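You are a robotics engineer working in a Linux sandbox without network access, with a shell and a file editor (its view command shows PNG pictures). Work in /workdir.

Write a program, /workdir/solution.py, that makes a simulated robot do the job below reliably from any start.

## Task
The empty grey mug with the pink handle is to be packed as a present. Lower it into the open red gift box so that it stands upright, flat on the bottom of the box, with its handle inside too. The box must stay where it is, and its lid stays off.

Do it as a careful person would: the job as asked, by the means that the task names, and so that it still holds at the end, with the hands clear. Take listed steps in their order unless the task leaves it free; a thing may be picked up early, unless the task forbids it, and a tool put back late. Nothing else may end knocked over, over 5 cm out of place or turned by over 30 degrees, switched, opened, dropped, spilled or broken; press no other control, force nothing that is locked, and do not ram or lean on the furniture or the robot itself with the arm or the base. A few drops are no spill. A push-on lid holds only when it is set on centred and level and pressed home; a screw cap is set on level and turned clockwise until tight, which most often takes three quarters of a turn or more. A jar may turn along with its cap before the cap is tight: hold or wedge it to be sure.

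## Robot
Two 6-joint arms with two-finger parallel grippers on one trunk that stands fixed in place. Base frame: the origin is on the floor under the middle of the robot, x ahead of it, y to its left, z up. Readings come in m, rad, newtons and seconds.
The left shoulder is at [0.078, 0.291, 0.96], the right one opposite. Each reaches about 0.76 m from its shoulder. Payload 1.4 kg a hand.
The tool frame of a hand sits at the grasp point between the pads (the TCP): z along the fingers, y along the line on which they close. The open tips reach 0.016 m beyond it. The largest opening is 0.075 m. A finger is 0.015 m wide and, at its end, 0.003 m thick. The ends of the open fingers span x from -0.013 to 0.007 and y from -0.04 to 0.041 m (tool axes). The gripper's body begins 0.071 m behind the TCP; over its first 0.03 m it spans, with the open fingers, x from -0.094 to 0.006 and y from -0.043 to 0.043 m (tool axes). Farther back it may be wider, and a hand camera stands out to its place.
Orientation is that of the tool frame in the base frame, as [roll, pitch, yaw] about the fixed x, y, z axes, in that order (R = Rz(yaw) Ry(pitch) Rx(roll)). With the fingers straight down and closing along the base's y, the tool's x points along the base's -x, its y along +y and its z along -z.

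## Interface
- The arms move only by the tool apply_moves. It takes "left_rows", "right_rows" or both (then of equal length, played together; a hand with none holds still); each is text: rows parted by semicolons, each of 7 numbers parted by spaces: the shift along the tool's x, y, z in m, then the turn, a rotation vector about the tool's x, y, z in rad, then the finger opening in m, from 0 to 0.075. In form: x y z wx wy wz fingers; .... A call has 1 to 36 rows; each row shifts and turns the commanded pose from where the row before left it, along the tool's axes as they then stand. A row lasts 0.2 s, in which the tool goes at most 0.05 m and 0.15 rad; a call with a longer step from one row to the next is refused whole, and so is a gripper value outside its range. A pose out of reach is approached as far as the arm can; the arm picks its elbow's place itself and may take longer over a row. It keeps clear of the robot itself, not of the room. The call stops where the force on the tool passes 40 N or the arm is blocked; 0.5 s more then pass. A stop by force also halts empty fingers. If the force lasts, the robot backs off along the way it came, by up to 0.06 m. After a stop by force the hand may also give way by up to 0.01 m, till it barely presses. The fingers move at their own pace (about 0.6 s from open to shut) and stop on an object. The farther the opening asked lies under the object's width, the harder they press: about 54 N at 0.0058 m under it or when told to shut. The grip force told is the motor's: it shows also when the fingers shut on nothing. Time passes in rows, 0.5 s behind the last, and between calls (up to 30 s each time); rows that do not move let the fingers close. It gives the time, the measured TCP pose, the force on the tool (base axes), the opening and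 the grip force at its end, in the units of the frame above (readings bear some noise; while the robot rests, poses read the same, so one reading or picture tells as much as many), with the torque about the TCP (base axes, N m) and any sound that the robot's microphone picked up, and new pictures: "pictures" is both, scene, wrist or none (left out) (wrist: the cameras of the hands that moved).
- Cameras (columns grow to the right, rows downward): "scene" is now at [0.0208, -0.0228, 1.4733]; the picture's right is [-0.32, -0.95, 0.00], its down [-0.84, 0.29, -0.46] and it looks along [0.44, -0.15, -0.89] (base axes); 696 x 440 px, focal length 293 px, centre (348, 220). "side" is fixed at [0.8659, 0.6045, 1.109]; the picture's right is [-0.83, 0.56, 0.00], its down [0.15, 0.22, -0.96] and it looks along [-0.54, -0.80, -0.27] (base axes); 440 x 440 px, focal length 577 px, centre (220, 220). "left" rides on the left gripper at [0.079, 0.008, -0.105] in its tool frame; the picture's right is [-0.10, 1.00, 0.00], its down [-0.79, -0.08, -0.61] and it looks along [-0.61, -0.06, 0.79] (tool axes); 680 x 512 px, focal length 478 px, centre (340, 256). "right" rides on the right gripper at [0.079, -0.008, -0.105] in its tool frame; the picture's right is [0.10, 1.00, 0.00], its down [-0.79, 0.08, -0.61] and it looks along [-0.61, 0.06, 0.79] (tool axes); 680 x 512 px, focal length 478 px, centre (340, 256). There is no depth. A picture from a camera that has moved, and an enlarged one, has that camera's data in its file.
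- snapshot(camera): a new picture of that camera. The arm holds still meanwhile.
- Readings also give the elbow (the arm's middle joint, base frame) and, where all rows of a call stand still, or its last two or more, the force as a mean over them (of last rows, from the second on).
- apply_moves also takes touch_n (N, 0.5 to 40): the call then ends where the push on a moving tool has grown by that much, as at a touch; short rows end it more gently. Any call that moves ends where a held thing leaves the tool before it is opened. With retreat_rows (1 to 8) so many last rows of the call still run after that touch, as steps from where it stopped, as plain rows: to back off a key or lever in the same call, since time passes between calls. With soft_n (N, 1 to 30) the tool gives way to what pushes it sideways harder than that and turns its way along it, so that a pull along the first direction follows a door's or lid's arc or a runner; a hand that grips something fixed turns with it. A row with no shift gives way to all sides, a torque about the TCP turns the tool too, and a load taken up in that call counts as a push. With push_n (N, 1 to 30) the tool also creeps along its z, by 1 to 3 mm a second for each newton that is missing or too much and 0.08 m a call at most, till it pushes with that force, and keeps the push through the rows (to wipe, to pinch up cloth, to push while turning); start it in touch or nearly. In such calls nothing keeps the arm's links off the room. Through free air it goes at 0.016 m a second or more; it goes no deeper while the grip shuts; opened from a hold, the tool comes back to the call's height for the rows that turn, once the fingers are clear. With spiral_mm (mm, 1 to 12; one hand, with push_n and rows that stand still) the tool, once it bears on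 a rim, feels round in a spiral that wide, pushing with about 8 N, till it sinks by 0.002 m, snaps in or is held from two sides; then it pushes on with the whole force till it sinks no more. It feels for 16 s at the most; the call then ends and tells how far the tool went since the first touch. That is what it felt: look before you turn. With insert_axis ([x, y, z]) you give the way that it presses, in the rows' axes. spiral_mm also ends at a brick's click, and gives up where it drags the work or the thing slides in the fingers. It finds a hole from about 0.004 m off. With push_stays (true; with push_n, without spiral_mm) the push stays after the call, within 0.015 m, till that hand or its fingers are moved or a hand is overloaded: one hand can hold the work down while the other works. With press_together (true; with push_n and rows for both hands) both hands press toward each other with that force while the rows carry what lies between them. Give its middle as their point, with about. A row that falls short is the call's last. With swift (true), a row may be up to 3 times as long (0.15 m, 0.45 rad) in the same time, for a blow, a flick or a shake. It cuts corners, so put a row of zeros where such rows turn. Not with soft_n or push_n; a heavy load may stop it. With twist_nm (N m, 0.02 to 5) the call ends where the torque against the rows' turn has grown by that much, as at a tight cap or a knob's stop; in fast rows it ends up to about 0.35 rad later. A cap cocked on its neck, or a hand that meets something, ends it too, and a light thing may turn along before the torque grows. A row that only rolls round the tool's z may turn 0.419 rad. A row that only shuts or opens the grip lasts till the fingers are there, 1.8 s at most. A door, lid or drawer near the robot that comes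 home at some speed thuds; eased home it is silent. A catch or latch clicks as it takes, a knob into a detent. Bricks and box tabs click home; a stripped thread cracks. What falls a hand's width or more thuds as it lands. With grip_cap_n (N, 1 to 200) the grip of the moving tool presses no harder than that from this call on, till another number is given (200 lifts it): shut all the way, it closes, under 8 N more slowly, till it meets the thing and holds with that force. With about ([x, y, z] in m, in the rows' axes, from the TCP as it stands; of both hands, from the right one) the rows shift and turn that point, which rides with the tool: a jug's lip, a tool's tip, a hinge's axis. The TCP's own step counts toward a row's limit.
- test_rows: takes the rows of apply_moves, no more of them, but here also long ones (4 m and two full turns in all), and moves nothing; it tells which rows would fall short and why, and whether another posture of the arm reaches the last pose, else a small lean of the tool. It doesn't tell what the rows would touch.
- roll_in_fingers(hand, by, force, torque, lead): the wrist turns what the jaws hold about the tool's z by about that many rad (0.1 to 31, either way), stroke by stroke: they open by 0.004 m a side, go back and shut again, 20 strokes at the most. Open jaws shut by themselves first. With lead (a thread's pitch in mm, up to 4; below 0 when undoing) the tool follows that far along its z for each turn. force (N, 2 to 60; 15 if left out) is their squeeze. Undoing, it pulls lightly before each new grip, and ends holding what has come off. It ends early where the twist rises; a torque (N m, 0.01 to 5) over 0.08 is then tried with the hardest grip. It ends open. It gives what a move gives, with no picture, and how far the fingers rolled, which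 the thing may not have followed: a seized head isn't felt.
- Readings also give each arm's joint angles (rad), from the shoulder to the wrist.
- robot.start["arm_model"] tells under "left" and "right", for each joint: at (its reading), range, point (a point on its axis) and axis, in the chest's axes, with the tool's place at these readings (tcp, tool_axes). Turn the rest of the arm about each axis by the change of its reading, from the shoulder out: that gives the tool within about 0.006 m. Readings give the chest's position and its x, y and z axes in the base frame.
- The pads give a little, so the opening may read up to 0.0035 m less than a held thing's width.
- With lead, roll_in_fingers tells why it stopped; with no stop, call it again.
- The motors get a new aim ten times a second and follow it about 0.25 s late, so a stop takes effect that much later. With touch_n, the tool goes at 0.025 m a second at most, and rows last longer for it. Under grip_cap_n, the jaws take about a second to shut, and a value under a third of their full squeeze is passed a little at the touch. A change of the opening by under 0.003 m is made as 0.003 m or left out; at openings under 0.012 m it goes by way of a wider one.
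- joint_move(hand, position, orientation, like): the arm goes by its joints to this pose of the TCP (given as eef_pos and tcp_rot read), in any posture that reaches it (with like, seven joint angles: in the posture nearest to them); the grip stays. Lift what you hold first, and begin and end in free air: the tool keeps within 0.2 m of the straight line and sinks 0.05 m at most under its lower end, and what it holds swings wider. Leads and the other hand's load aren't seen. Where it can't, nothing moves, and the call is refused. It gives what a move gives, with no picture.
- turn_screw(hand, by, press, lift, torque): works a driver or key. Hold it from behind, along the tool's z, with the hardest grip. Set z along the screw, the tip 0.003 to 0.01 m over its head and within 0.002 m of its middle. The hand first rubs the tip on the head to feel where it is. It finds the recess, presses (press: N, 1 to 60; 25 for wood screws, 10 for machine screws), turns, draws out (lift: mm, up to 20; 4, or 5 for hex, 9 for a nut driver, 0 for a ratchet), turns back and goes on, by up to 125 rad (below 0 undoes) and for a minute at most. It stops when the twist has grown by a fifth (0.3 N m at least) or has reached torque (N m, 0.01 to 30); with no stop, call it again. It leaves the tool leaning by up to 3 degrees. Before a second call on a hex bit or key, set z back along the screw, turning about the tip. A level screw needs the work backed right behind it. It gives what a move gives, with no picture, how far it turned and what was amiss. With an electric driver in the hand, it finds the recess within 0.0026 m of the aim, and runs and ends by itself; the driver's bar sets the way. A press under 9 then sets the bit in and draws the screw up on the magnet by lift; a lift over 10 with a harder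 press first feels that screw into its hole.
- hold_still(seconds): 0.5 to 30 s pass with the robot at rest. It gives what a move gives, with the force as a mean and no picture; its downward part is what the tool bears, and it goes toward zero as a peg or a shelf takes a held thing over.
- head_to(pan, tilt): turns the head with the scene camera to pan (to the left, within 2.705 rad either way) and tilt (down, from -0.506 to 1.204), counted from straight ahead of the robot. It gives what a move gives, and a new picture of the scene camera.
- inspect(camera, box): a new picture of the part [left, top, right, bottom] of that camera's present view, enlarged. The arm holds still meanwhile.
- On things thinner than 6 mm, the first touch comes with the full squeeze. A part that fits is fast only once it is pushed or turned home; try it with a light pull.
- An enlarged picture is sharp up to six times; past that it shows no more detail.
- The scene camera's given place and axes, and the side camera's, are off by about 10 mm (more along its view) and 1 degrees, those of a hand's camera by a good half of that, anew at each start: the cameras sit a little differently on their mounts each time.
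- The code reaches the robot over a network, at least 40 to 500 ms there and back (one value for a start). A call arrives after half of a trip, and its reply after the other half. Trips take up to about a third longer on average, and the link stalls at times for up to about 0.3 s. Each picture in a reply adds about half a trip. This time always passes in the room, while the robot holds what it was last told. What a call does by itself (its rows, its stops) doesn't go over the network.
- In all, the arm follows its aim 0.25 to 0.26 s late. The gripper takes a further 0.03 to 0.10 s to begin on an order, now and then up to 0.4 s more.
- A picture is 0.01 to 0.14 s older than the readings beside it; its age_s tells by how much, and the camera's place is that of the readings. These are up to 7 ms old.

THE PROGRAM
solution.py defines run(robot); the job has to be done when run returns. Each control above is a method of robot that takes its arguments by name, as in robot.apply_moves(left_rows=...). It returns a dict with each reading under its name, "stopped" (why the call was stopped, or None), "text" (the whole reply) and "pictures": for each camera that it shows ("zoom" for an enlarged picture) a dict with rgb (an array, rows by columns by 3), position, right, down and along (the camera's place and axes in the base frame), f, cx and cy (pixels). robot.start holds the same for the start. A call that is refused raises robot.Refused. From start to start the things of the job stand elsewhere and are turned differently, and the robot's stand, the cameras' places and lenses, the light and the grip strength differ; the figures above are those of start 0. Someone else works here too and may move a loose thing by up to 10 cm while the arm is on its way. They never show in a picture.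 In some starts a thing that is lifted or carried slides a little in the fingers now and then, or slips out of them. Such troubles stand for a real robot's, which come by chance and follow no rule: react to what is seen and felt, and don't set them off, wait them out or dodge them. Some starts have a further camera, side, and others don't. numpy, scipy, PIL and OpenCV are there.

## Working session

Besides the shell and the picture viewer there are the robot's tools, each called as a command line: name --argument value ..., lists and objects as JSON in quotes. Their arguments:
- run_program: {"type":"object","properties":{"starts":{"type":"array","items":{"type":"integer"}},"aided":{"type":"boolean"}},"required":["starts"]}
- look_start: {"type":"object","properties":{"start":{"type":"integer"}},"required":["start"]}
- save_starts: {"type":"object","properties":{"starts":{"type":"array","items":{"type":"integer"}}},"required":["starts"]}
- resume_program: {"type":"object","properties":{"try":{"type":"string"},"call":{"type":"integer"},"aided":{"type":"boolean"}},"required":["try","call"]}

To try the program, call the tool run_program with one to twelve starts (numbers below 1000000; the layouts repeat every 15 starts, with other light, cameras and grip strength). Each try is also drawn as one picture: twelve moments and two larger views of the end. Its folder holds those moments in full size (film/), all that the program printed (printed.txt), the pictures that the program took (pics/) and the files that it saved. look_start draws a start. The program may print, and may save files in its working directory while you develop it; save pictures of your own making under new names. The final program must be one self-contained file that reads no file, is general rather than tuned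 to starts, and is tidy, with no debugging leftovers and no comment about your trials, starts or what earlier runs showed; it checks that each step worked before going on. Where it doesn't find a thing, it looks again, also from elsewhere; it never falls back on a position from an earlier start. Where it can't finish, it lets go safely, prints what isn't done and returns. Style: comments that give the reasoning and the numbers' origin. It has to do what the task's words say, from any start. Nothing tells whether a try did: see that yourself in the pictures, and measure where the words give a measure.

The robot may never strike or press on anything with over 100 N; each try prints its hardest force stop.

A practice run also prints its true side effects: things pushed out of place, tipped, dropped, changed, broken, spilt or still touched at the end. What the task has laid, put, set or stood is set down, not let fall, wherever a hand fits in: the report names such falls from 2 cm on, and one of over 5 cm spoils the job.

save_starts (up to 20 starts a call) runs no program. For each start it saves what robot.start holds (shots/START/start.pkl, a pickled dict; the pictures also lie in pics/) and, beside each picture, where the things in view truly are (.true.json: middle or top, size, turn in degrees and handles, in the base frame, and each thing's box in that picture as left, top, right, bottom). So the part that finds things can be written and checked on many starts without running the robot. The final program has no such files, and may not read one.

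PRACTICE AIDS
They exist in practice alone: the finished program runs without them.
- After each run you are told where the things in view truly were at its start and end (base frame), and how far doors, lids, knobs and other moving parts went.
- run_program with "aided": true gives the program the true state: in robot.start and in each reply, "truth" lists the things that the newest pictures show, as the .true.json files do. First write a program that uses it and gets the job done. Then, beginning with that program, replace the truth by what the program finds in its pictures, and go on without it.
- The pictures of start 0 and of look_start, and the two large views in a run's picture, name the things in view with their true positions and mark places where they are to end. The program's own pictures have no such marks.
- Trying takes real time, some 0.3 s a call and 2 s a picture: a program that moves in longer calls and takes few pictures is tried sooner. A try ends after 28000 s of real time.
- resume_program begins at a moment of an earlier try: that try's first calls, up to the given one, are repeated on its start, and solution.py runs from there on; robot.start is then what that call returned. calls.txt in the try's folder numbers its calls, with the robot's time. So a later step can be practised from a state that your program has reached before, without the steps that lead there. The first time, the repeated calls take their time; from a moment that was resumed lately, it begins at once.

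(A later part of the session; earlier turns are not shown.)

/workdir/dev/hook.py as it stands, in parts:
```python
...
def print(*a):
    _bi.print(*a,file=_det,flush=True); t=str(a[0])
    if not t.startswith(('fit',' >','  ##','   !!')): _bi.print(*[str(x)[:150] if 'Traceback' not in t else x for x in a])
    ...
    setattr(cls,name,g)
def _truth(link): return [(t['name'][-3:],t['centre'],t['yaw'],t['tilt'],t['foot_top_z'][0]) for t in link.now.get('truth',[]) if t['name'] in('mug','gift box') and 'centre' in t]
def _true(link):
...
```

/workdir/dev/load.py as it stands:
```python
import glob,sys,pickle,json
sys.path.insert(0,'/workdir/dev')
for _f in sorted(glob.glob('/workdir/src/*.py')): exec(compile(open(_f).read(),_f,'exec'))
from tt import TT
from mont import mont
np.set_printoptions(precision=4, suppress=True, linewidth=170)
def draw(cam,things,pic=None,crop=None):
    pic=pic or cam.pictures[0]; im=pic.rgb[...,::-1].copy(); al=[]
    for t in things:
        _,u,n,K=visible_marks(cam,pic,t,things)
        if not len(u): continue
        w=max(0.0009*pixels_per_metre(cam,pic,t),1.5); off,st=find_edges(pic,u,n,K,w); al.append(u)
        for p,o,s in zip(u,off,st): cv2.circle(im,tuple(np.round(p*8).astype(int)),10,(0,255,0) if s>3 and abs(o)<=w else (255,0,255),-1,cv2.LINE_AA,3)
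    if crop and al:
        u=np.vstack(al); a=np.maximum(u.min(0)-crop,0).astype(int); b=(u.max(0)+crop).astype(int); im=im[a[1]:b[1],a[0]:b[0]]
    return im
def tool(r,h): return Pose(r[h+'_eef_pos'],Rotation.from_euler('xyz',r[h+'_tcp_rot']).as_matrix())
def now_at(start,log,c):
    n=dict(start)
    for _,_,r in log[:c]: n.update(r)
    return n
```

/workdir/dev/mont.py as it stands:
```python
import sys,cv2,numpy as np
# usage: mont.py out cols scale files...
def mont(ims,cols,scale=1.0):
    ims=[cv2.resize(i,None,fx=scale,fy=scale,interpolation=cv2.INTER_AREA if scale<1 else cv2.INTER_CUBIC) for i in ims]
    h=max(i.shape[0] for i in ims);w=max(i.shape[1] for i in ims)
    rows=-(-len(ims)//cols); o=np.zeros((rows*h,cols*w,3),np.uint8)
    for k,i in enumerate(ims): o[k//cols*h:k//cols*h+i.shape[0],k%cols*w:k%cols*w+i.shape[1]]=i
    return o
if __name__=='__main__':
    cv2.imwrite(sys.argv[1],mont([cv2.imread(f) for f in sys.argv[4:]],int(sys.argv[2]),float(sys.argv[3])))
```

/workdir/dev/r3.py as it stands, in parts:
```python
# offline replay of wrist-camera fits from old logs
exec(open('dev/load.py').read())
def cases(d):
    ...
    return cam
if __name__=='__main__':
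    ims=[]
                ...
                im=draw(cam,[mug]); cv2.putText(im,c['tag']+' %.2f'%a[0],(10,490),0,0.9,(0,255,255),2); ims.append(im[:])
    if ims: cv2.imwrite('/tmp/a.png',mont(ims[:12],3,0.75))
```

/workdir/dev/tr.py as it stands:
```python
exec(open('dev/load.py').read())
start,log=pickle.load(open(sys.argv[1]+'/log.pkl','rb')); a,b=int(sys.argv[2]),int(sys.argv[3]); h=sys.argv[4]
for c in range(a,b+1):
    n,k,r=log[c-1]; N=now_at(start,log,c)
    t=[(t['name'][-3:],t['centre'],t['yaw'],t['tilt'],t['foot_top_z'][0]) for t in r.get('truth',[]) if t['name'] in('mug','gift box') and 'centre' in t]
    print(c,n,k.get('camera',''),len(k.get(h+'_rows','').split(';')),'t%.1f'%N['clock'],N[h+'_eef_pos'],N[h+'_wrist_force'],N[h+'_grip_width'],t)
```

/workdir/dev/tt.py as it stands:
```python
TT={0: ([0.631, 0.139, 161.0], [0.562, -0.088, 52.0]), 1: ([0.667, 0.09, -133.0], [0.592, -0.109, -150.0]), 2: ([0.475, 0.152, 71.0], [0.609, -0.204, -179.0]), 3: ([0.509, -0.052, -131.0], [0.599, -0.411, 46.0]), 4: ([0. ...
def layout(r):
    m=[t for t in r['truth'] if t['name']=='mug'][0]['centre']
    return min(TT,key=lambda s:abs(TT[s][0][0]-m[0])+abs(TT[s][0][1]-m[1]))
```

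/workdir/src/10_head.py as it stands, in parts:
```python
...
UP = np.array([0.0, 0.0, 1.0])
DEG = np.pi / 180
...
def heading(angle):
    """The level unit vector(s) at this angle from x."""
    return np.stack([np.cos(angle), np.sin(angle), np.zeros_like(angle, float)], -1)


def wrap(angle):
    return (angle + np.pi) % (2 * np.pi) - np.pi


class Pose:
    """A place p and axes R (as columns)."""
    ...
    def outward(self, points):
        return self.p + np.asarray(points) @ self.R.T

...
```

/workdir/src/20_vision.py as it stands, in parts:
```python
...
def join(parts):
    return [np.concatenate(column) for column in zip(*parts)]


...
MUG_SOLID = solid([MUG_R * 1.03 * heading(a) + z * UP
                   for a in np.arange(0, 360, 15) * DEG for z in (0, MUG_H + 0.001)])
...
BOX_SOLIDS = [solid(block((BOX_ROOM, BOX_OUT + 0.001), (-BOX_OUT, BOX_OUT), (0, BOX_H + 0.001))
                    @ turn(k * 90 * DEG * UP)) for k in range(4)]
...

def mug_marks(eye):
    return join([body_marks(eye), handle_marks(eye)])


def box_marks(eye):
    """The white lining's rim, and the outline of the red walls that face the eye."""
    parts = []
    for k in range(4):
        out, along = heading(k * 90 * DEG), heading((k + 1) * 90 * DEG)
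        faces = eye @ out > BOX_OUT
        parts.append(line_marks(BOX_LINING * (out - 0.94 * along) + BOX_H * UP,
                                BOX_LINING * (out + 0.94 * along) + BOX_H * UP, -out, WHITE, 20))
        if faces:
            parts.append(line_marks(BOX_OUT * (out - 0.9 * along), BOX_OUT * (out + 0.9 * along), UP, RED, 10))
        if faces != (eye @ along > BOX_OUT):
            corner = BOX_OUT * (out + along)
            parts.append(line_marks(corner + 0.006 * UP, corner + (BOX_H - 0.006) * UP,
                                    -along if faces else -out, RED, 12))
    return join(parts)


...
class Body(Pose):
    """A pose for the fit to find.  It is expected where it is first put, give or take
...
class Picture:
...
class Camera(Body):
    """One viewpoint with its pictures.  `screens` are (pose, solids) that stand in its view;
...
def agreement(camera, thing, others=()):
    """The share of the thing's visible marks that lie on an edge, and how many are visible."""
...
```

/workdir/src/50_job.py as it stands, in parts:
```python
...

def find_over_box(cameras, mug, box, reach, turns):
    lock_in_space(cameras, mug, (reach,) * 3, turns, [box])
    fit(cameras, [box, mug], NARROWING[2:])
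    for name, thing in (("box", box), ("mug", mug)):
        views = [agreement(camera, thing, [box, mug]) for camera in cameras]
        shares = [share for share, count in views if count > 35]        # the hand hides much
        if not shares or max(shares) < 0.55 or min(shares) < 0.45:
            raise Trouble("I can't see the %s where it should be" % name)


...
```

```bash
cd /workdir && cat > dev/w.py <<'EOF'
exec(open('dev/load.py').read())
def de(x):
    k=x[0]
    if k=='cam':
        return Camera(Pose(x[1],x[2]),x[3],[Picture(p) for p in x[4]],[(Pose(p,R),s) for p,R,s in x[5]],(Pose(x[6][0],x[6][1]),x[6][2]) if x[6] else ())
    if k=='body':
        m=globals()[x[4]]; return Body(Pose(x[1],x[2]),x[3],m,{'mug_marks':[MUG_SOLID],'box_marks':BOX_SOLIDS}.get(x[4],()))
    if k=='pose': return Pose(x[1],x[2])
    if k=='list': return [de(y) for y in x[1]]
    return x[1]
def dumps(pat,name):
    for d in sorted(glob.glob('runs/'+pat)):
        try: D=pickle.load(open(d+'/dumps.pkl','rb'))
        except Exception: continue
        for n,c,a,T in D:
            if n==name: yield '%s:c%d'%(d[5:],c),a,T
def truth_of(T):
    o={}
    for tt in T:
        for t in tt:
            if 'centre' in t: o[t['name']]=t
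    return o
def err(T,mug,box):
    t=truth_of(T)
    if 'mug' not in t or 'gift box' not in t: return None
    m,b=t['mug'],t['gift box']
    # true middle = middle of bounding box in the mug's own (rotated) frame
    mid=mug.outward(0.0192*heading(-17*DEG)+0.05*UP)
    e=(mid-box.p)[:2]-(np.array(m['centre'])-b['centre'])[:2]
    return np.r_[e*1e3,(mid[2]-m['centre'][2])*1e3,wrap(mug.yaw-(m['yaw']+20)*DEG)/DEG,mug.lean/DEG,m['tilt']]
def show(cams,things,tag=''):
    ims=[draw(c,things,crop=60) for c in cams]; ims=[cv2.resize(i,None,fx=420/i.shape[0],fy=420/i.shape[0],interpolation=cv2.INTER_CUBIC) for i in ims]
    im=np.hstack(ims); cv2.putText(im,tag,(5,20),0,0.6,(0,255,255),2); return im
if __name__=='__main__':
    import time; ims=[]
    for tag,a,T in dumps(sys.argv[1],'find_over_box'):
        cams,mug,box,*rest=[de(x) for x in a]; t=time.time(); e0=err(T,mug,box)
        try: find_over_box(cams,mug,box,*rest); ok=1
        except Trouble: ok=0
        e=err(T,mug,box); bad=not ok or (e is not None and (np.linalg.norm(e[:2])>4.5 or abs(e[4]-e[5])>1.6))
        if bad or len(sys.argv)>2: print('%-18s ok%d %.1fs'%(tag,ok,time.time()-t),' '.join('%.2f/%-3d'%agreement(c,mug,[mug,box]) for c in cams),np.round(e0,0) if e0 is not None else '',np.round(e,1) if e is not None else '','BAD' if bad else '')
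        if bad: ims.append(show(cams,[mug,box],tag))
    if ims: cv2.imwrite('/tmp/a.png',mont(ims[::max(1,len(ims)//8)][:8],2,1))
EOF
python3 dev/w.py '010*' all
```

```text
010_start1:c95     ok1 0.2s 0.34/35  0.79/94  [12. 16.  5. -3.  3.  5.] [ 4.5  1.2 -1.  -0.7  7.6  5. ] BAD
010_start1:c102    ok0 0.1s 0.89/9   0.40/131 [ 6.  7.  4. -1.  4.  8.] [ 1.8  7.2  0.8 -4.2  2.4  8. ] BAD
010_start1:c157    ok1 0.2s 0.58/53  0.77/102 [-9. 18.  0.  5.  9. 12.] [-1.1  0.3 -0.6  1.  12.6 12. ] 
010_start1:c165    ok1 0.1s 0.71/66  0.67/99  [-0. -0.  3.  1.  4.  4.] [-0.9  0.1 -1.4  0.9  4.1  4. ] 
010_start1:c172    ok1 0.1s 0.71/62  0.69/96  [ 1. -3.  0.  1.  7.  3.] [-1.6  0.2 -0.5  1.9  5.6  3. ] BAD
010_start1:c179    ok1 0.1s 0.78/58  0.82/127 [-1.  0.  0.  2.  5.  2.] [-0.3  0.1 -1.4  1.2  3.1  2. ] 
010_start1:c245    ok1 0.2s 0.69/61  0.70/97  [ 2. 12.  4. -1.  2.  2.] [-0.5 -0.5 -0.8  1.1  2.8  2. ] 
010_start1:c253    ok1 0.1s 0.78/60  0.80/128 [ 2.  4. -0.  2.  0.  3.] [-0.7 -0.  -1.1  1.   2.2  3. ] 
010_start1:c258    ok1 0.1s 0.86/56  0.80/121 [-1. -1. -1.  1.  0.  1.] [-1.6  0.  -1.7  1.   0.4  1. ] 
010_start1:c266    ok0 0.1s 0.35/48  0.76/113 [-5.  1. -1.  4.  0.  3.] [-1.3  2.7 -1.3  4.   2.1  3. ] BAD
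010_start10:c68    ok1 0.2s 0.96/138 0.84/68  [  7. -10.  -1.  -5.   2.   5.] [ 0.7 -0.7 -0.5  0.   5.5  5. ] 
010_start10:c74    ok1 0.1s 0.94/122 0.86/66  [-1.  0. -0.  0.  0.  0.] [ 1.3 -0.3 -0.3  0.2  0.1  0. ] 
010_start10:c80    ok1 0.1s 0.93/120 0.94/65  [ 0.  0. -0.  1.  0.  1.] [ 0.8 -1.  -0.4  1.3  0.4  1. ] 
010_start10:c89    ok1 0.1s 0.91/110 0.96/106 [ 1.  1. -2.  1.  0.  1.] [ 0.6 -0.2  0.7  0.9  0.2  1. ] 
010_start10:c99    ok1 0.1s 0.91/96  0.93/89  [ 2. -3.  0.  1.  2.  0.] [-0.3 -0.4  0.4  1.1  0.1  0. ] 
010_start11:c48    ok1 0.2s 0.92/12  0.90/96  [ 5. -4.  2.  2.  3.  5.] [ 1.5 -0.4 -1.7 -1.8  4.9  5. ] 
010_start11:c54    ok1 0.1s 0.83/12  0.93/127 [ 3. -3.  2. -1.  1.  1.] [ 1.5 -0.8 -0.9 -1.7  0.5  1. ] 
010_start11:c59    ok1 0.1s 0.91/11  0.90/129 [ 0. -1. -0. -2.  2.  1.] [ 2.2  0.1 -1.4 -1.4  0.6  1. ] 
010_start11:c70    ok1 0.1s 0.75/4   0.92/110 [ 2.  1. -2. -1.  1.  1.] [ 1.6  0.4 -1.8 -0.4  1.1  1. ] 
010_start11:c78    ok1 0.1s 1.00/1   0.96/84  [ 2.  1. -3. -1.  0.  1.] [ 1.3 -0.3 -0.5 -1.2  0.1  1. ] 
010_start13:c29    ok1 0.2s 0.97/109 0.81/91  [-2. -4. -0. -2.  2.  1.] [ 1.4  0.9 -1.1 -0.6  1.1  1. ] 
010_start13:c34    ok1 0.1s 0.98/107 0.70/91  [ 1.  0. -2. -1.  0.  1.] [ 1.   1.2 -1.3  0.   0.4  1. ] 
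010_start13:c42    ok1 0.1s 0.97/104 0.75/147 [ 1.  2. -2.  0.  0.  1.] [ 1.8  1.4 -0.7  0.5  0.4  1. ] 
010_start13:c49    ok1 0.1s 1.00/103 0.82/136 [ 1.  2. -0.  1.  0.  1.] [ 0.9  1.2 -0.2  0.5  0.1  1. ] 
010_start13:c56    ok1 0.1s 0.96/83  0.94/119 [ 1.  1. -0.  0.  0.  0.] [ 0.5  1.1 -0.   0.1  0.4  0. ] 
010_start14:c43    ok1 0.2s 0.95/55  0.78/64  [-1.  6.  1.  6.  2.  2.] [ 2.6 -1.9  1.2  5.7  1.4  2. ] 
010_start14:c48    ok1 0.1s 0.98/57  0.85/66  [ 3. -0.  1.  6.  0.  2.] [ 3.  -2.4  1.   5.8  0.2  2. ] BAD
010_start14:c54    ok1 0.1s 0.96/57  0.74/66  [ 3. -2.  1.  6.  0.  2.] [ 2.9 -2.5  1.1  5.9  0.4  2. ] 
010_start14:c61    ok1 0.1s 0.96/52  0.93/110 [ 7. -2.  1.  5.  1.  2.] [ 2.3 -0.5  0.3  5.1  1.6  2. ] 
010_start14:c68    ok1 0.1s 1.00/50  0.99/93  [2. 0. 1. 5. 0. 1.] [ 2.6 -0.8  1.1  4.9  0.3  1. ] 
010_start4:c73     ok1 0.2s 0.83/18  0.83/64  [ 4. -2.  0. -1.  2.  3.] [ 0.5 -0.9 -0.7 -0.7  2.3  3. ] 
010_start4:c80     ok1 0.1s 0.88/16  0.90/62  [ 1. -1. -0. -1.  1.  1.] [ 0.8 -0.6 -1.3 -0.6  0.7  1. ] 
010_start4:c87     ok1 0.1s 0.79/14  0.92/59  [-0.  0. -1. -1.  0.  0.] [ 0.2 -0.5 -1.  -0.6  0.2  0. ] 
010_start4:c98     ok1 0.1s 0.75/12  0.93/57  [ 0.  1. -2. -0.  0.  0.] [-0.3  0.   1.  -0.2  0.7  0. ] 
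010_start4:c108    ok1 0.1s 0.00/0   0.95/38  [-0. -0. -0. -0.  0.  1.] [-0.7 -1.4 -0.  -0.5  0.7  1. ] 
010_start5:c42     ok1 0.2s 0.83/23  0.62/97  [-37. -21.   2. 179.   2.   5.] [-33.9 -16.2  -3.  179.4   3.6   5. ] BAD
010_start5:c47     ok1 0.1s 0.71/17  0.58/93  [-33. -19.  -2. 179.   0.   1.] [-33.4 -17.2   0.7 179.    1.5   1. ] BAD
010_start5:c56     ok0 0.1s 0.32/19  0.54/92  [-35. -14.   0. 179.   4.   0.] [-34.6 -10.3  -0.7 178.8   0.8   0. ] BAD
010_start5:c184    ok1 0.2s 0.98/64  1.00/65  [ 8.  9. -2.  2.  2.  2.] [ 3.   0.7 -1.   2.   2.3  2. ] 
010_start5:c191    ok1 0.1s 0.99/70  0.92/66  [ 3.  1. -1.  2.  1.  1.] [ 2.7  0.5 -1.3  2.5  0.5  1. ] 
010_start5:c198    ok1 0.1s 0.99/69  0.91/66  [ 3.  1. -0.  2.  0.  1.] [ 2.1  1.1 -1.2  2.2  0.4  1. ] 
010_start5:c206    ok1 0.1s 0.92/62  0.95/111 [ 1.  2. -3.  2.  0.  0.] [ 1.7  0.7 -0.4  2.4  0.1  0. ] 
010_start5:c216    ok1 0.1s 1.00/56  0.93/91  [2. 2. 1. 2. 1. 0.] [1.9 0.3 0.1 2.2 0.7 0. ] 
010_start7:c33     ok0 0.2s 0.48/65  0.40/96  [ 7. -8. -2. 14.  3.  9.] [-4.2  7.8  0.5  8.7  7.3  9. ] BAD
010_start7:c96     ok0 0.2s 0.43/65  0.29/94  [ 3. -4. -5. 18.  6.  7.] [-2.1 10.4  0.  12.1  7.4  7. ] BAD
010_start7:c157    ok0 0.2s 0.34/59  0.52/87  [ 8. -4. -8. 14.  4. 12.] [-4.3  6.8  2.1  7.2  8.4 12. ] BAD
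010_start7:c215    ok0 0.2s 0.46/61  0.30/96  [ 0. -2. -4. 16.  3.  4.] [-5.4 10.   1.3 10.6  2.9  4. ] BAD
010_start7:c275    ok0 0.2s 0.35/74  0.31/96  [ 2. -3. -6. 16.  6.  7.] [-5.1 10.1 -0.2 10.3  7.2  7. ] BAD
010_start7:c359    ok0 0.2s 0.47/75  0.32/95  [-3. -6. -7. 15.  4.  5.] [-4.4  8.7  0.7  8.8  4.6  5. ] BAD
010_start7:c420    ok0 0.2s 0.67/24  0.46/92  [-1.  3. -7. 19.  3. 10.] [ 7.5 -2.6 -0.1 12.3  4.7 10. ] BAD
010_start7:c479    ok1 0.2s 0.58/38  0.49/93  [ 3. 10. -8. 18.  3. 11.] [ 6.3 -0.4 -0.6 10.7  7.2 11. ] BAD
010_start7:c486    ok1 0.1s 0.77/52  0.50/123 [ 5.  1. -2. 10.  0.  7.] [ 5.6  0.5 -0.4  8.1  3.8  7. ] BAD
010_start7:c493    ok1 0.1s 0.80/59  0.51/122 [10.  2.  0.  8.  1.  3.] [ 3.6  1.1 -0.   7.   0.5  3. ] BAD
010_start7:c499    ok1 0.1s 0.93/59  0.62/126 [ 4.  1. -0.  7.  0.  2.] [ 1.3  1.5 -0.8  4.3  2.   2. ] 
010_start7:c506    ok1 0.1s 0.79/52  0.81/118 [ 0.  1. -1.  4.  0.  2.] [-1.   1.5 -0.8  1.7  1.2  2. ] 
010_start7:c513    ok1 0.1s 0.72/32  0.99/86  [-1.  4. -1.  1.  2.  1.] [-1.6  1.6  0.4  0.   0.7  1. ] 
010_start9:c32     ok1 0.2s 0.85/153 0.94/66  [ 9. -8. -1. -4.  1.  3.] [ 0.6 -0.9 -0.6 -2.   2.9  3. ] 
010_start9:c38     ok1 0.1s 0.90/144 0.86/122 [ 0. -1.  0. -2.  0.  0.] [ 0.8 -0.6  0.  -0.3  0.3  0. ] 
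010_start9:c42     ok1 0.1s 0.85/140 0.90/121 [-0.  2. -0.  0.  0.  0.] [ 0.3 -0.3 -0.5  0.8  0.4  0. ] 
010_start9:c50     ok1 0.1s 0.91/129 0.96/108 [ 0. -2. -1.  1.  0.  1.] [ 0.  -1.1  0.2  0.7  0.3  1. ] 
010_start9:c57     ok1 0.1s 0.88/118 0.93/91  [ 0. -0. -0. -0.  0.  0.] [-0.1 -0.3  0.2 -0.4  0.1  0. ] 
```

View /tmp/a.png

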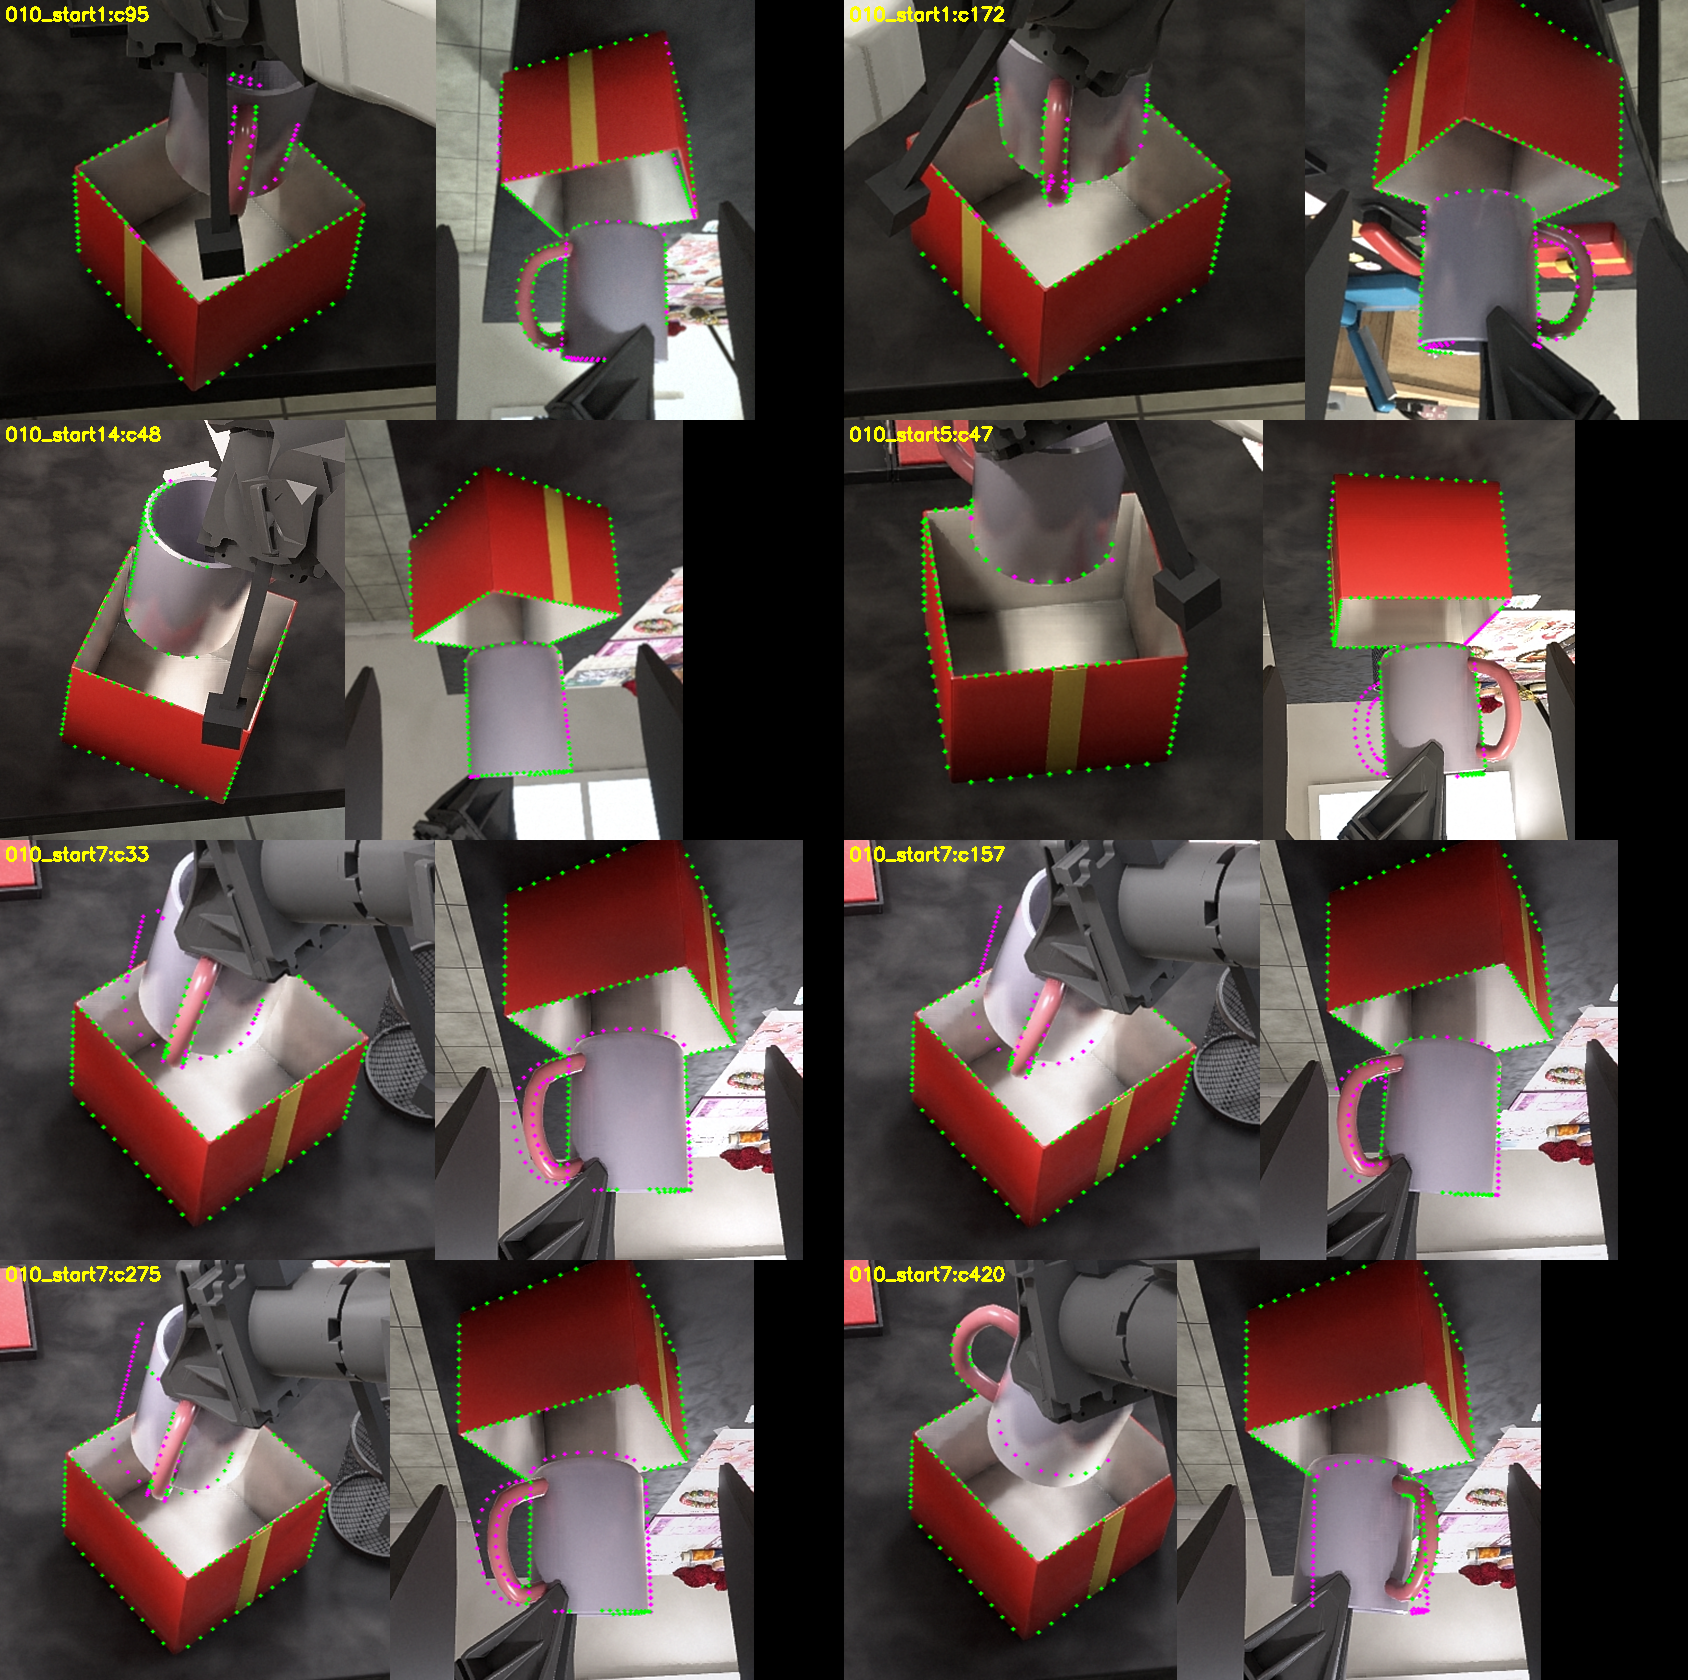

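```bash
cd /workdir && head -34 runs/010_start7/detail.txt | cut -c1-230; echo; head -32 runs/010_start5/detail.txt | cut -c1-230
```

```text
fit001 c2 measure_mount | 0.96/100 | cam[3.0, -0.0, -7.0] [0.4, -0.3, -0.4]
fit002 c4 measure_mount | 0.67/100 | cam[5.0, 4.0, -13.0] [-0.3, -0.1, 0.1]
fit003 c6 find_box | 0.99/124 p[517.0, -144.4, 750.1] y31 l1.0 d[1.0, -0.4, 0.1]
fit004 c6 find_mug | 0.16/129 p[527.7, -121.6, 755.6] y31 l1.0 d[10.7, 22.8, 1.6] | 0.99/117
fit005 c7 find_mug | 0.97/148 p[475.8, 167.7, 759.8] y0 l1.4 d[-9.2, 2.7, 9.8] | 0.00/0
fit006 c7 survey | 1.00/124 p[524.8, -154.9, 749.5] y31 l0.0 d[7.8, -10.5, -0.5] | 0.90/184 p[485.0, 156.8, 750.5] y174 l0.0 d[9.2, -10.9, 0.5] | cam[-1.0, 1.0, -10.0] [-1.0, -0.7, 0.1]
 > survey packed False ('mug', [0.477, 0.16, 0.8], 153.0, 0, 0.75)
 > plan cost 7.0 right side 1 tilt 52 swing 4 handle 123 play 12.7
fit007 c10 locate_hand | 0.98/102 | cam[8.0, 17.0, -1.0] [1.2, -1.1, 1.2]
fit008 c12 locate_hand | 0.94/103 | cam[-1.0, -1.0, -1.0] [-0.0, 0.0, 0.1]
fit009 c20 check_grip | 0.90/31 p[490.6, 151.5, 750.8] y174 l1.7 d[5.6, -5.4, 0.3]
 > take c20 t26 mug [491.0, 151.0, 751.0] inbox [130.5, 279.3, 1.3] yaw 143 lean 1.7 w 7.2 Fz 3.7 spare 80 TRUE mug [474.0, 156.0] y140 tilt 4 foot -3 box [529.0, -164.0] y121 clear -285
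 > lift c21 t28 mug [488.0, 145.0, 755.0] inbox [125.3, 275.2, 5.2] yaw 143 lean 3.6 w 6.5 Fz -3.8 spare 75 TRUE mug [471.0, 153.0] y140 tilt 2 foot -1 box [529.0, -164.0] y121 clear -284
fit010 c23 check_grip | 0.55/29 p[479.1, 140.5, 855.1] y174 l7.7 d[-0.8, 2.8, -4.8]
fit011 c25 check_grip | 0.66/29 p[478.6, 138.7, 867.1] y174 l8.2 d[-1.0, 1.3, -4.9]
fit012 c27 check_grip | 0.71/28 p[529.6, -144.2, 860.7] y164 l5.7 d[0.7, 4.8, -4.0]
 > carry c27 t36 mug [529.0, -149.0, 865.0] inbox [6.6, 2.7, 115.1] yaw 133 lean 3.2 w 6.4 Fz -3.0 spare 170 off [-7.0, 9.4, -7.1] TRUE mug [512.0, -143.0] y130 tilt 8 foot 108 box [529.0, -164.0] y121 clear -15
fit013 c29 post_watcher | 0.94/103 | cam[-10.0, 5.0, 1.0] [-0.3, -0.5, 0.6]
fit014 c31 post_watcher | 0.95/103 | cam[-0.0, 1.0, -1.0] [-0.1, -0.1, 0.1]
fit015 c33 watch | 1.00/97 0.99/100 p[524.8, -155.1, 749.5] y31 l0.0 d[0.1, -0.2, -0.0] | 0.48/65 0.40/96 p[518.5, -131.9, 867.7] y159 l7.3 d[-10.3, 17.5, 2.9] | cam[1.0, 0.0, -0.0] [-0.1, 0.0, -0.1]
  ## watch trouble: I can't see the mug where it should be
Starting over: I can't see the mug where it should be.
fit016 c36 check_grip | 0.67/30 p[524.7, -146.9, 864.1] y164 l5.5 d[-1.1, 3.1, -4.5]
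fit017 c38 check_grip | 0.62/29 p[524.9, -146.6, 871.2] y164 l5.2 d[-1.8, 3.1, -4.4]
fit018 c40 check_grip | 0.62/29 p[485.9, 152.3, 883.4] y176 l3.0 d[-0.0, 0.8, -5.3]
 > carry c40 t57 mug [486.0, 151.0, 889.0] inbox [126.5, 281.7, 139.2] yaw 144 lean 2.4 w 6.4 Fz -5.0 spare 53 off [0.9, -5.4, 13.5] TRUE mug [464.0, 160.0] y142 tilt 6 foot 132 box [529.0, -164.0] y121 clear -292
fit019 c54 check_grip | 0.60/30 p[485.4, 157.4, 764.9] y174 l2.6 d[-0.3, 1.5, -5.1]
 > steer c54 t71 mug [486.0, 156.0, 770.0] inbox [128.7, 285.6, 20.6] yaw 143 lean 0.2 w 6.4 Fz -4.1 spare 83 off [0.7, -1.0, -0.5] TRUE mug [466.0, 163.0] y141 tilt 6 foot 11 box [529.0, -164.0] y121 clear -294
 > let_go c64 t84 mug [482.0, 154.0, 792.0] inbox [125.1, 286.1, 42.2] yaw 143 lean 1.5 w 20.4 Fz -3.4 spare 74 TRUE mug [467.0, 171.0] y143 tilt 0 foot 0 box [529.0, -164.0] y121 clear -299
fit020 c69 find_box | 0.99/124 p[517.1, -144.4, 750.1] y31 l1.0 d[-7.7, 10.5, 0.6]
fit021 c69 find_mug | 0.17/127 p[529.6, -120.5, 753.1] y31 l1.1 d[12.5, 23.9, -1.1] | 0.99/117
fit022 c70 find_mug | 0.97/148 p[465.2, 175.2, 759.7] y0 l1.2 d[-14.8, 0.2, 9.7] | 0.00/0
fit023 c70 survey | 1.00/124 p[524.3, -155.1, 749.5] y31 l0.0 d[7.2, -10.7, -0.5] | 0.90/184 p[473.0, 164.2, 750.5] y164 l0.0 d[7.8, -11.1, 0.5] | cam[-1.0, 1.0, -9.0] [-1.0, -0.6, 0.1]
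 > survey packed False ('mug', [0.467, 0.171, 0.8], 143.0, 0, 0.75)

fit001 c2 measure_mount | 1.00/100 | cam[5.0, 3.0, 2.0] [-0.1, -0.3, 0.1]
fit002 c4 measure_mount | 1.00/100 | cam[5.0, 0.0, -2.0] [-0.0, -0.3, 0.0]
fit003 c6 find_box | 1.00/124 p[625.6, -114.7, 765.0] y2 l0.6 d[-18.4, -2.7, 15.0]
fit004 c6 find_mug | 0.21/137 p[648.7, -131.8, 764.2] y2 l1.1 d[23.1, -17.1, -4.8] | 1.00/118
fit005 c7 find_mug | 0.98/148 p[583.5, 91.9, 769.1] y-0 l0.8 d[-26.5, -3.1, 19.1] | 1.00/39
fit006 c7 survey | 1.00/163 p[622.2, -121.6, 749.6] y2 l0.0 d[-3.4, -6.9, -0.4] | 0.96/240 p[580.0, 85.0, 750.5] y54 l0.0 d[-3.5, -6.9, 0.5] | cam[0.0, 1.0, -14.0] [-0.6, 0.3, 0.1]
 > survey packed False ('mug', [0.617, 0.091, 0.8], 33.0, 0, 0.75)
 > plan cost 11.5 right side 1 tilt 56 swing 4 handle 13 play 11.7
fit007 c10 locate_hand | 0.98/119 | cam[-15.0, -5.0, -5.0] [-1.5, 1.9, 1.6]
fit008 c12 locate_hand | 0.50/109 | cam[2.0, 6.0, 0.0] [-2.3, 0.3, 1.0]
  ## take trouble: the hand's camera doesn't find the mug where it was
Starting over: the hand's camera doesn't find the mug where it was.
fit009 c17 find_box | 0.96/124 p[625.8, -114.7, 764.8] y2 l0.6 d[3.6, 6.9, 15.3]
fit010 c17 find_mug | 0.19/136 p[638.5, -131.4, 773.4] y2 l2.6 d[12.8, -16.7, 4.6] | 0.96/118
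fit011 c18 find_mug | 0.97/148 p[616.6, 3.4, 770.5] y-0 l0.6 d[-23.4, -1.6, 20.5] | 0.95/79
fit012 c18 survey | 0.97/203 p[623.0, -121.2, 749.1] y2 l0.0 d[-2.8, -6.5, -0.9] | 0.81/366 p[615.8, -2.8, 751.0] y-137 l0.0 d[-0.8, -6.2, 1.0] | cam[0.0, 1.0, -15.0] [-0.6, 0.2, 0.1]
 > survey packed False ('mug', [0.655, -0.001, 0.8], 23.0, 0, 0.75)
 > plan cost 11.6 right side 1 tilt 56 swing -4 handle -161 play 10.3
fit013 c21 locate_hand | 0.99/109 | cam[-1.0, -2.0, 2.0] [-0.2, -0.2, -0.3]
fit014 c23 locate_hand | 0.92/106 | cam[-2.0, 1.0, -1.0] [-0.0, -0.0, 0.6]
fit015 c29 check_grip | 0.96/25 p[620.8, 2.7, 752.1] y-137 l1.7 d[5.1, 5.5, 1.1]
 > take c29 t39 mug [621.0, 3.0, 752.0] inbox [2.1, 123.9, 3.0] yaw -139 lean 1.7 w 9.0 Fz 3.0 spare 59 TRUE mug [655.0, -3.0] y21 tilt 1 foot 0 box [643.0, -128.0] y-88 clear -107
 > lift c30 t42 mug [618.0, 1.0, 757.0] inbox [-1.0, 122.1, 7.8] yaw -139 lean 2.2 w 8.7 Fz -6.1 spare 58 TRUE mug [653.0, -3.0] y22 tilt 2 foot -1 box [643.0, -128.0] y-88 clear -107
fit016 c32 check_grip | 0.73/22 p[612.4, -0.8, 865.7] y-137 l1.4 d[0.4, 2.0, -3.4]
fit017 c34 check_grip | 1.00/30 p[612.7, 0.0, 872.8] y-137 l3.7 d[1.1, 0.7, 0.4]
fit018 c36 check_grip | 0.42/38 p[633.4, -108.3, 876.5] y-135 l4.3 d[1.0, -0.4, 0.2]
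 > carry c36 t47 mug [632.0, -108.0, 876.0] inbox [9.9, 12.9, 127.2] yaw -137 lean 1.8 w 7.5 Fz -0.3 spare 47 off [0.4, 8.3, 5.0] TRUE mug [672.0, -105.0] y25 tilt 5 foot 118 box [643.0, -128.0] y-88 clear -9
fit019 c38 post_watcher | 0.84/114 | cam[-28.0, 3.0, 7.0] [1.5, 1.0, 2.3]
fit020 c40 post_watcher | 0.81/116 | cam[-1.0, -1.0, 0.0] [0.1, -0.0, -0.1]
fit021 c42 watch | 1.00/79 0.84/109 p[622.8, -120.9, 749.1] y2 l0.0 d[-0.2, 0.3, 0.0] | 0.83/23 0.62/97 p[637.4, -103.3, 872.3] y-136 l3.6 d[5.2, 5.2, -3.7] | cam[-0.0, -0.0, 0.0] [0.1, 0.0, 0.0]
 > watch c42 t54 mug [637.0, -103.0, 872.0] inbox [15.1, 17.1, 123.2] yaw -138 lean 3.6 w 7.2 Fz -1.7 spare 47 TRUE mug [672.0, -105.0] y25 tilt 5 foot 118 box [643.0, -128.0] y-88 clear -9
fit022 c45 check_grip | 0.43/37 p[632.5, -118.7, 871.4] y-135 l2.6 d[1.2, -0.2, 0.0]
```

```bash
cd /workdir && python3 dev/mont.py /tmp/a.png 3 0.8 runs/010_start7/fit002*.jpg runs/010_start7/fit00[789]*.jpg runs/010_start7/fit01[02]*.jpg runs/010_start5/fit011*.jpg runs/010_start5/fit01[568]*.jpg; python3 dev/tr.py runs/010_start7 12 23 right | cut -c1-200
```

```text
12 snapshot right 1 t17.9 [0.4684, 0.1464, 0.8829] [-5.9, -6.8, 0.0] 0.045 [('mug', [0.477, 0.16, 0.8], 153.0, 0, 0.75), ('box', [0.529, -0.164, 0.798], 121.0, 0, 0.75)]
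13 apply_moves  3 t19.4 [0.4536, 0.1648, 0.8894] [-4.8, -6.7, -0.8] 0.045 [('mug', [0.477, 0.16, 0.8], 153.0, 0, 0.75), ('box', [0.529, -0.164, 0.798], 121.0, 0, 0.75)]
14 apply_moves  1 t20.2 [0.4531, 0.1647, 0.8865] [-6.7, -8.2, -0.1] 0.045 [('mug', [0.477, 0.16, 0.8], 153.0, 0, 0.75), ('box', [0.529, -0.164, 0.798], 121.0, 0, 0.75)]
15 apply_moves  5 t21.9 [0.4542, 0.1662, 0.8436] [0.1, -0.7, 2.0] 0.045 [('mug', [0.477, 0.16, 0.8], 153.0, 0, 0.75), ('box', [0.529, -0.164, 0.798], 121.0, 0, 0.75)]
16 apply_moves  1 t22.7 [0.4565, 0.1659, 0.8428] [1.6, 2.6, 0.4] 0.045 [('mug', [0.477, 0.16, 0.8], 153.0, 0, 0.75), ('box', [0.529, -0.164, 0.798], 121.0, 0, 0.75)]
17 apply_moves  1 t23.6 [0.456, 0.1664, 0.8421] [-2.9, -5.2, 1.9] 0.045 [('mug', [0.477, 0.16, 0.8], 153.0, 0, 0.75), ('box', [0.529, -0.164, 0.798], 121.0, 0, 0.75)]
18 apply_moves  1 t24.4 [0.4562, 0.1662, 0.8419] [-1.2, -2.0, 2.4] 0.045 [('mug', [0.477, 0.16, 0.8], 153.0, 0, 0.75), ('box', [0.529, -0.164, 0.798], 121.0, 0, 0.75)]
19 apply_moves  3 t25.8 [0.4584, 0.1653, 0.8428] [-1.5, -2.6, 3.7] 0.0072 [('mug', [0.474, 0.156, 0.801], 140.0, 4, 0.747), ('box', [0.529, -0.164, 0.798], 121.0, 0, 0.75)]
20 snapshot right 1 t25.8 [0.4584, 0.1653, 0.8428] [-1.5, -2.6, 3.7] 0.0072 [('mug', [0.474, 0.156, 0.801], 140.0, 4, 0.747), ('box', [0.529, -0.164, 0.798], 121.0, 0, 0.75)]
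21 apply_moves  8 t28.4 [0.4579, 0.1618, 0.8468] [0.3, -0.4, -3.8] 0.0065 [('mug', [0.471, 0.153, 0.802], 140.0, 2, 0.749), ('box', [0.529, -0.164, 0.798], 121.0, 0, 0.75)]
22 apply_moves  8 t30.7 [0.4522, 0.1562, 0.9526] [-1.9, -1.2, -6.0] 0.0064 [('mug', [0.463, 0.149, 0.907], 140.0, 2, 0.854), ('box', [0.529, -0.164, 0.798], 121.0, 0, 0.75)]
23 snapshot right 1 t30.7 [0.4522, 0.1562, 0.9526] [-1.9, -1.2, -6.0] 0.0064 [('mug', [0.463, 0.149, 0.907], 140.0, 2, 0.854), ('box', [0.529, -0.164, 0.798], 121.0, 0, 0.75)]
```

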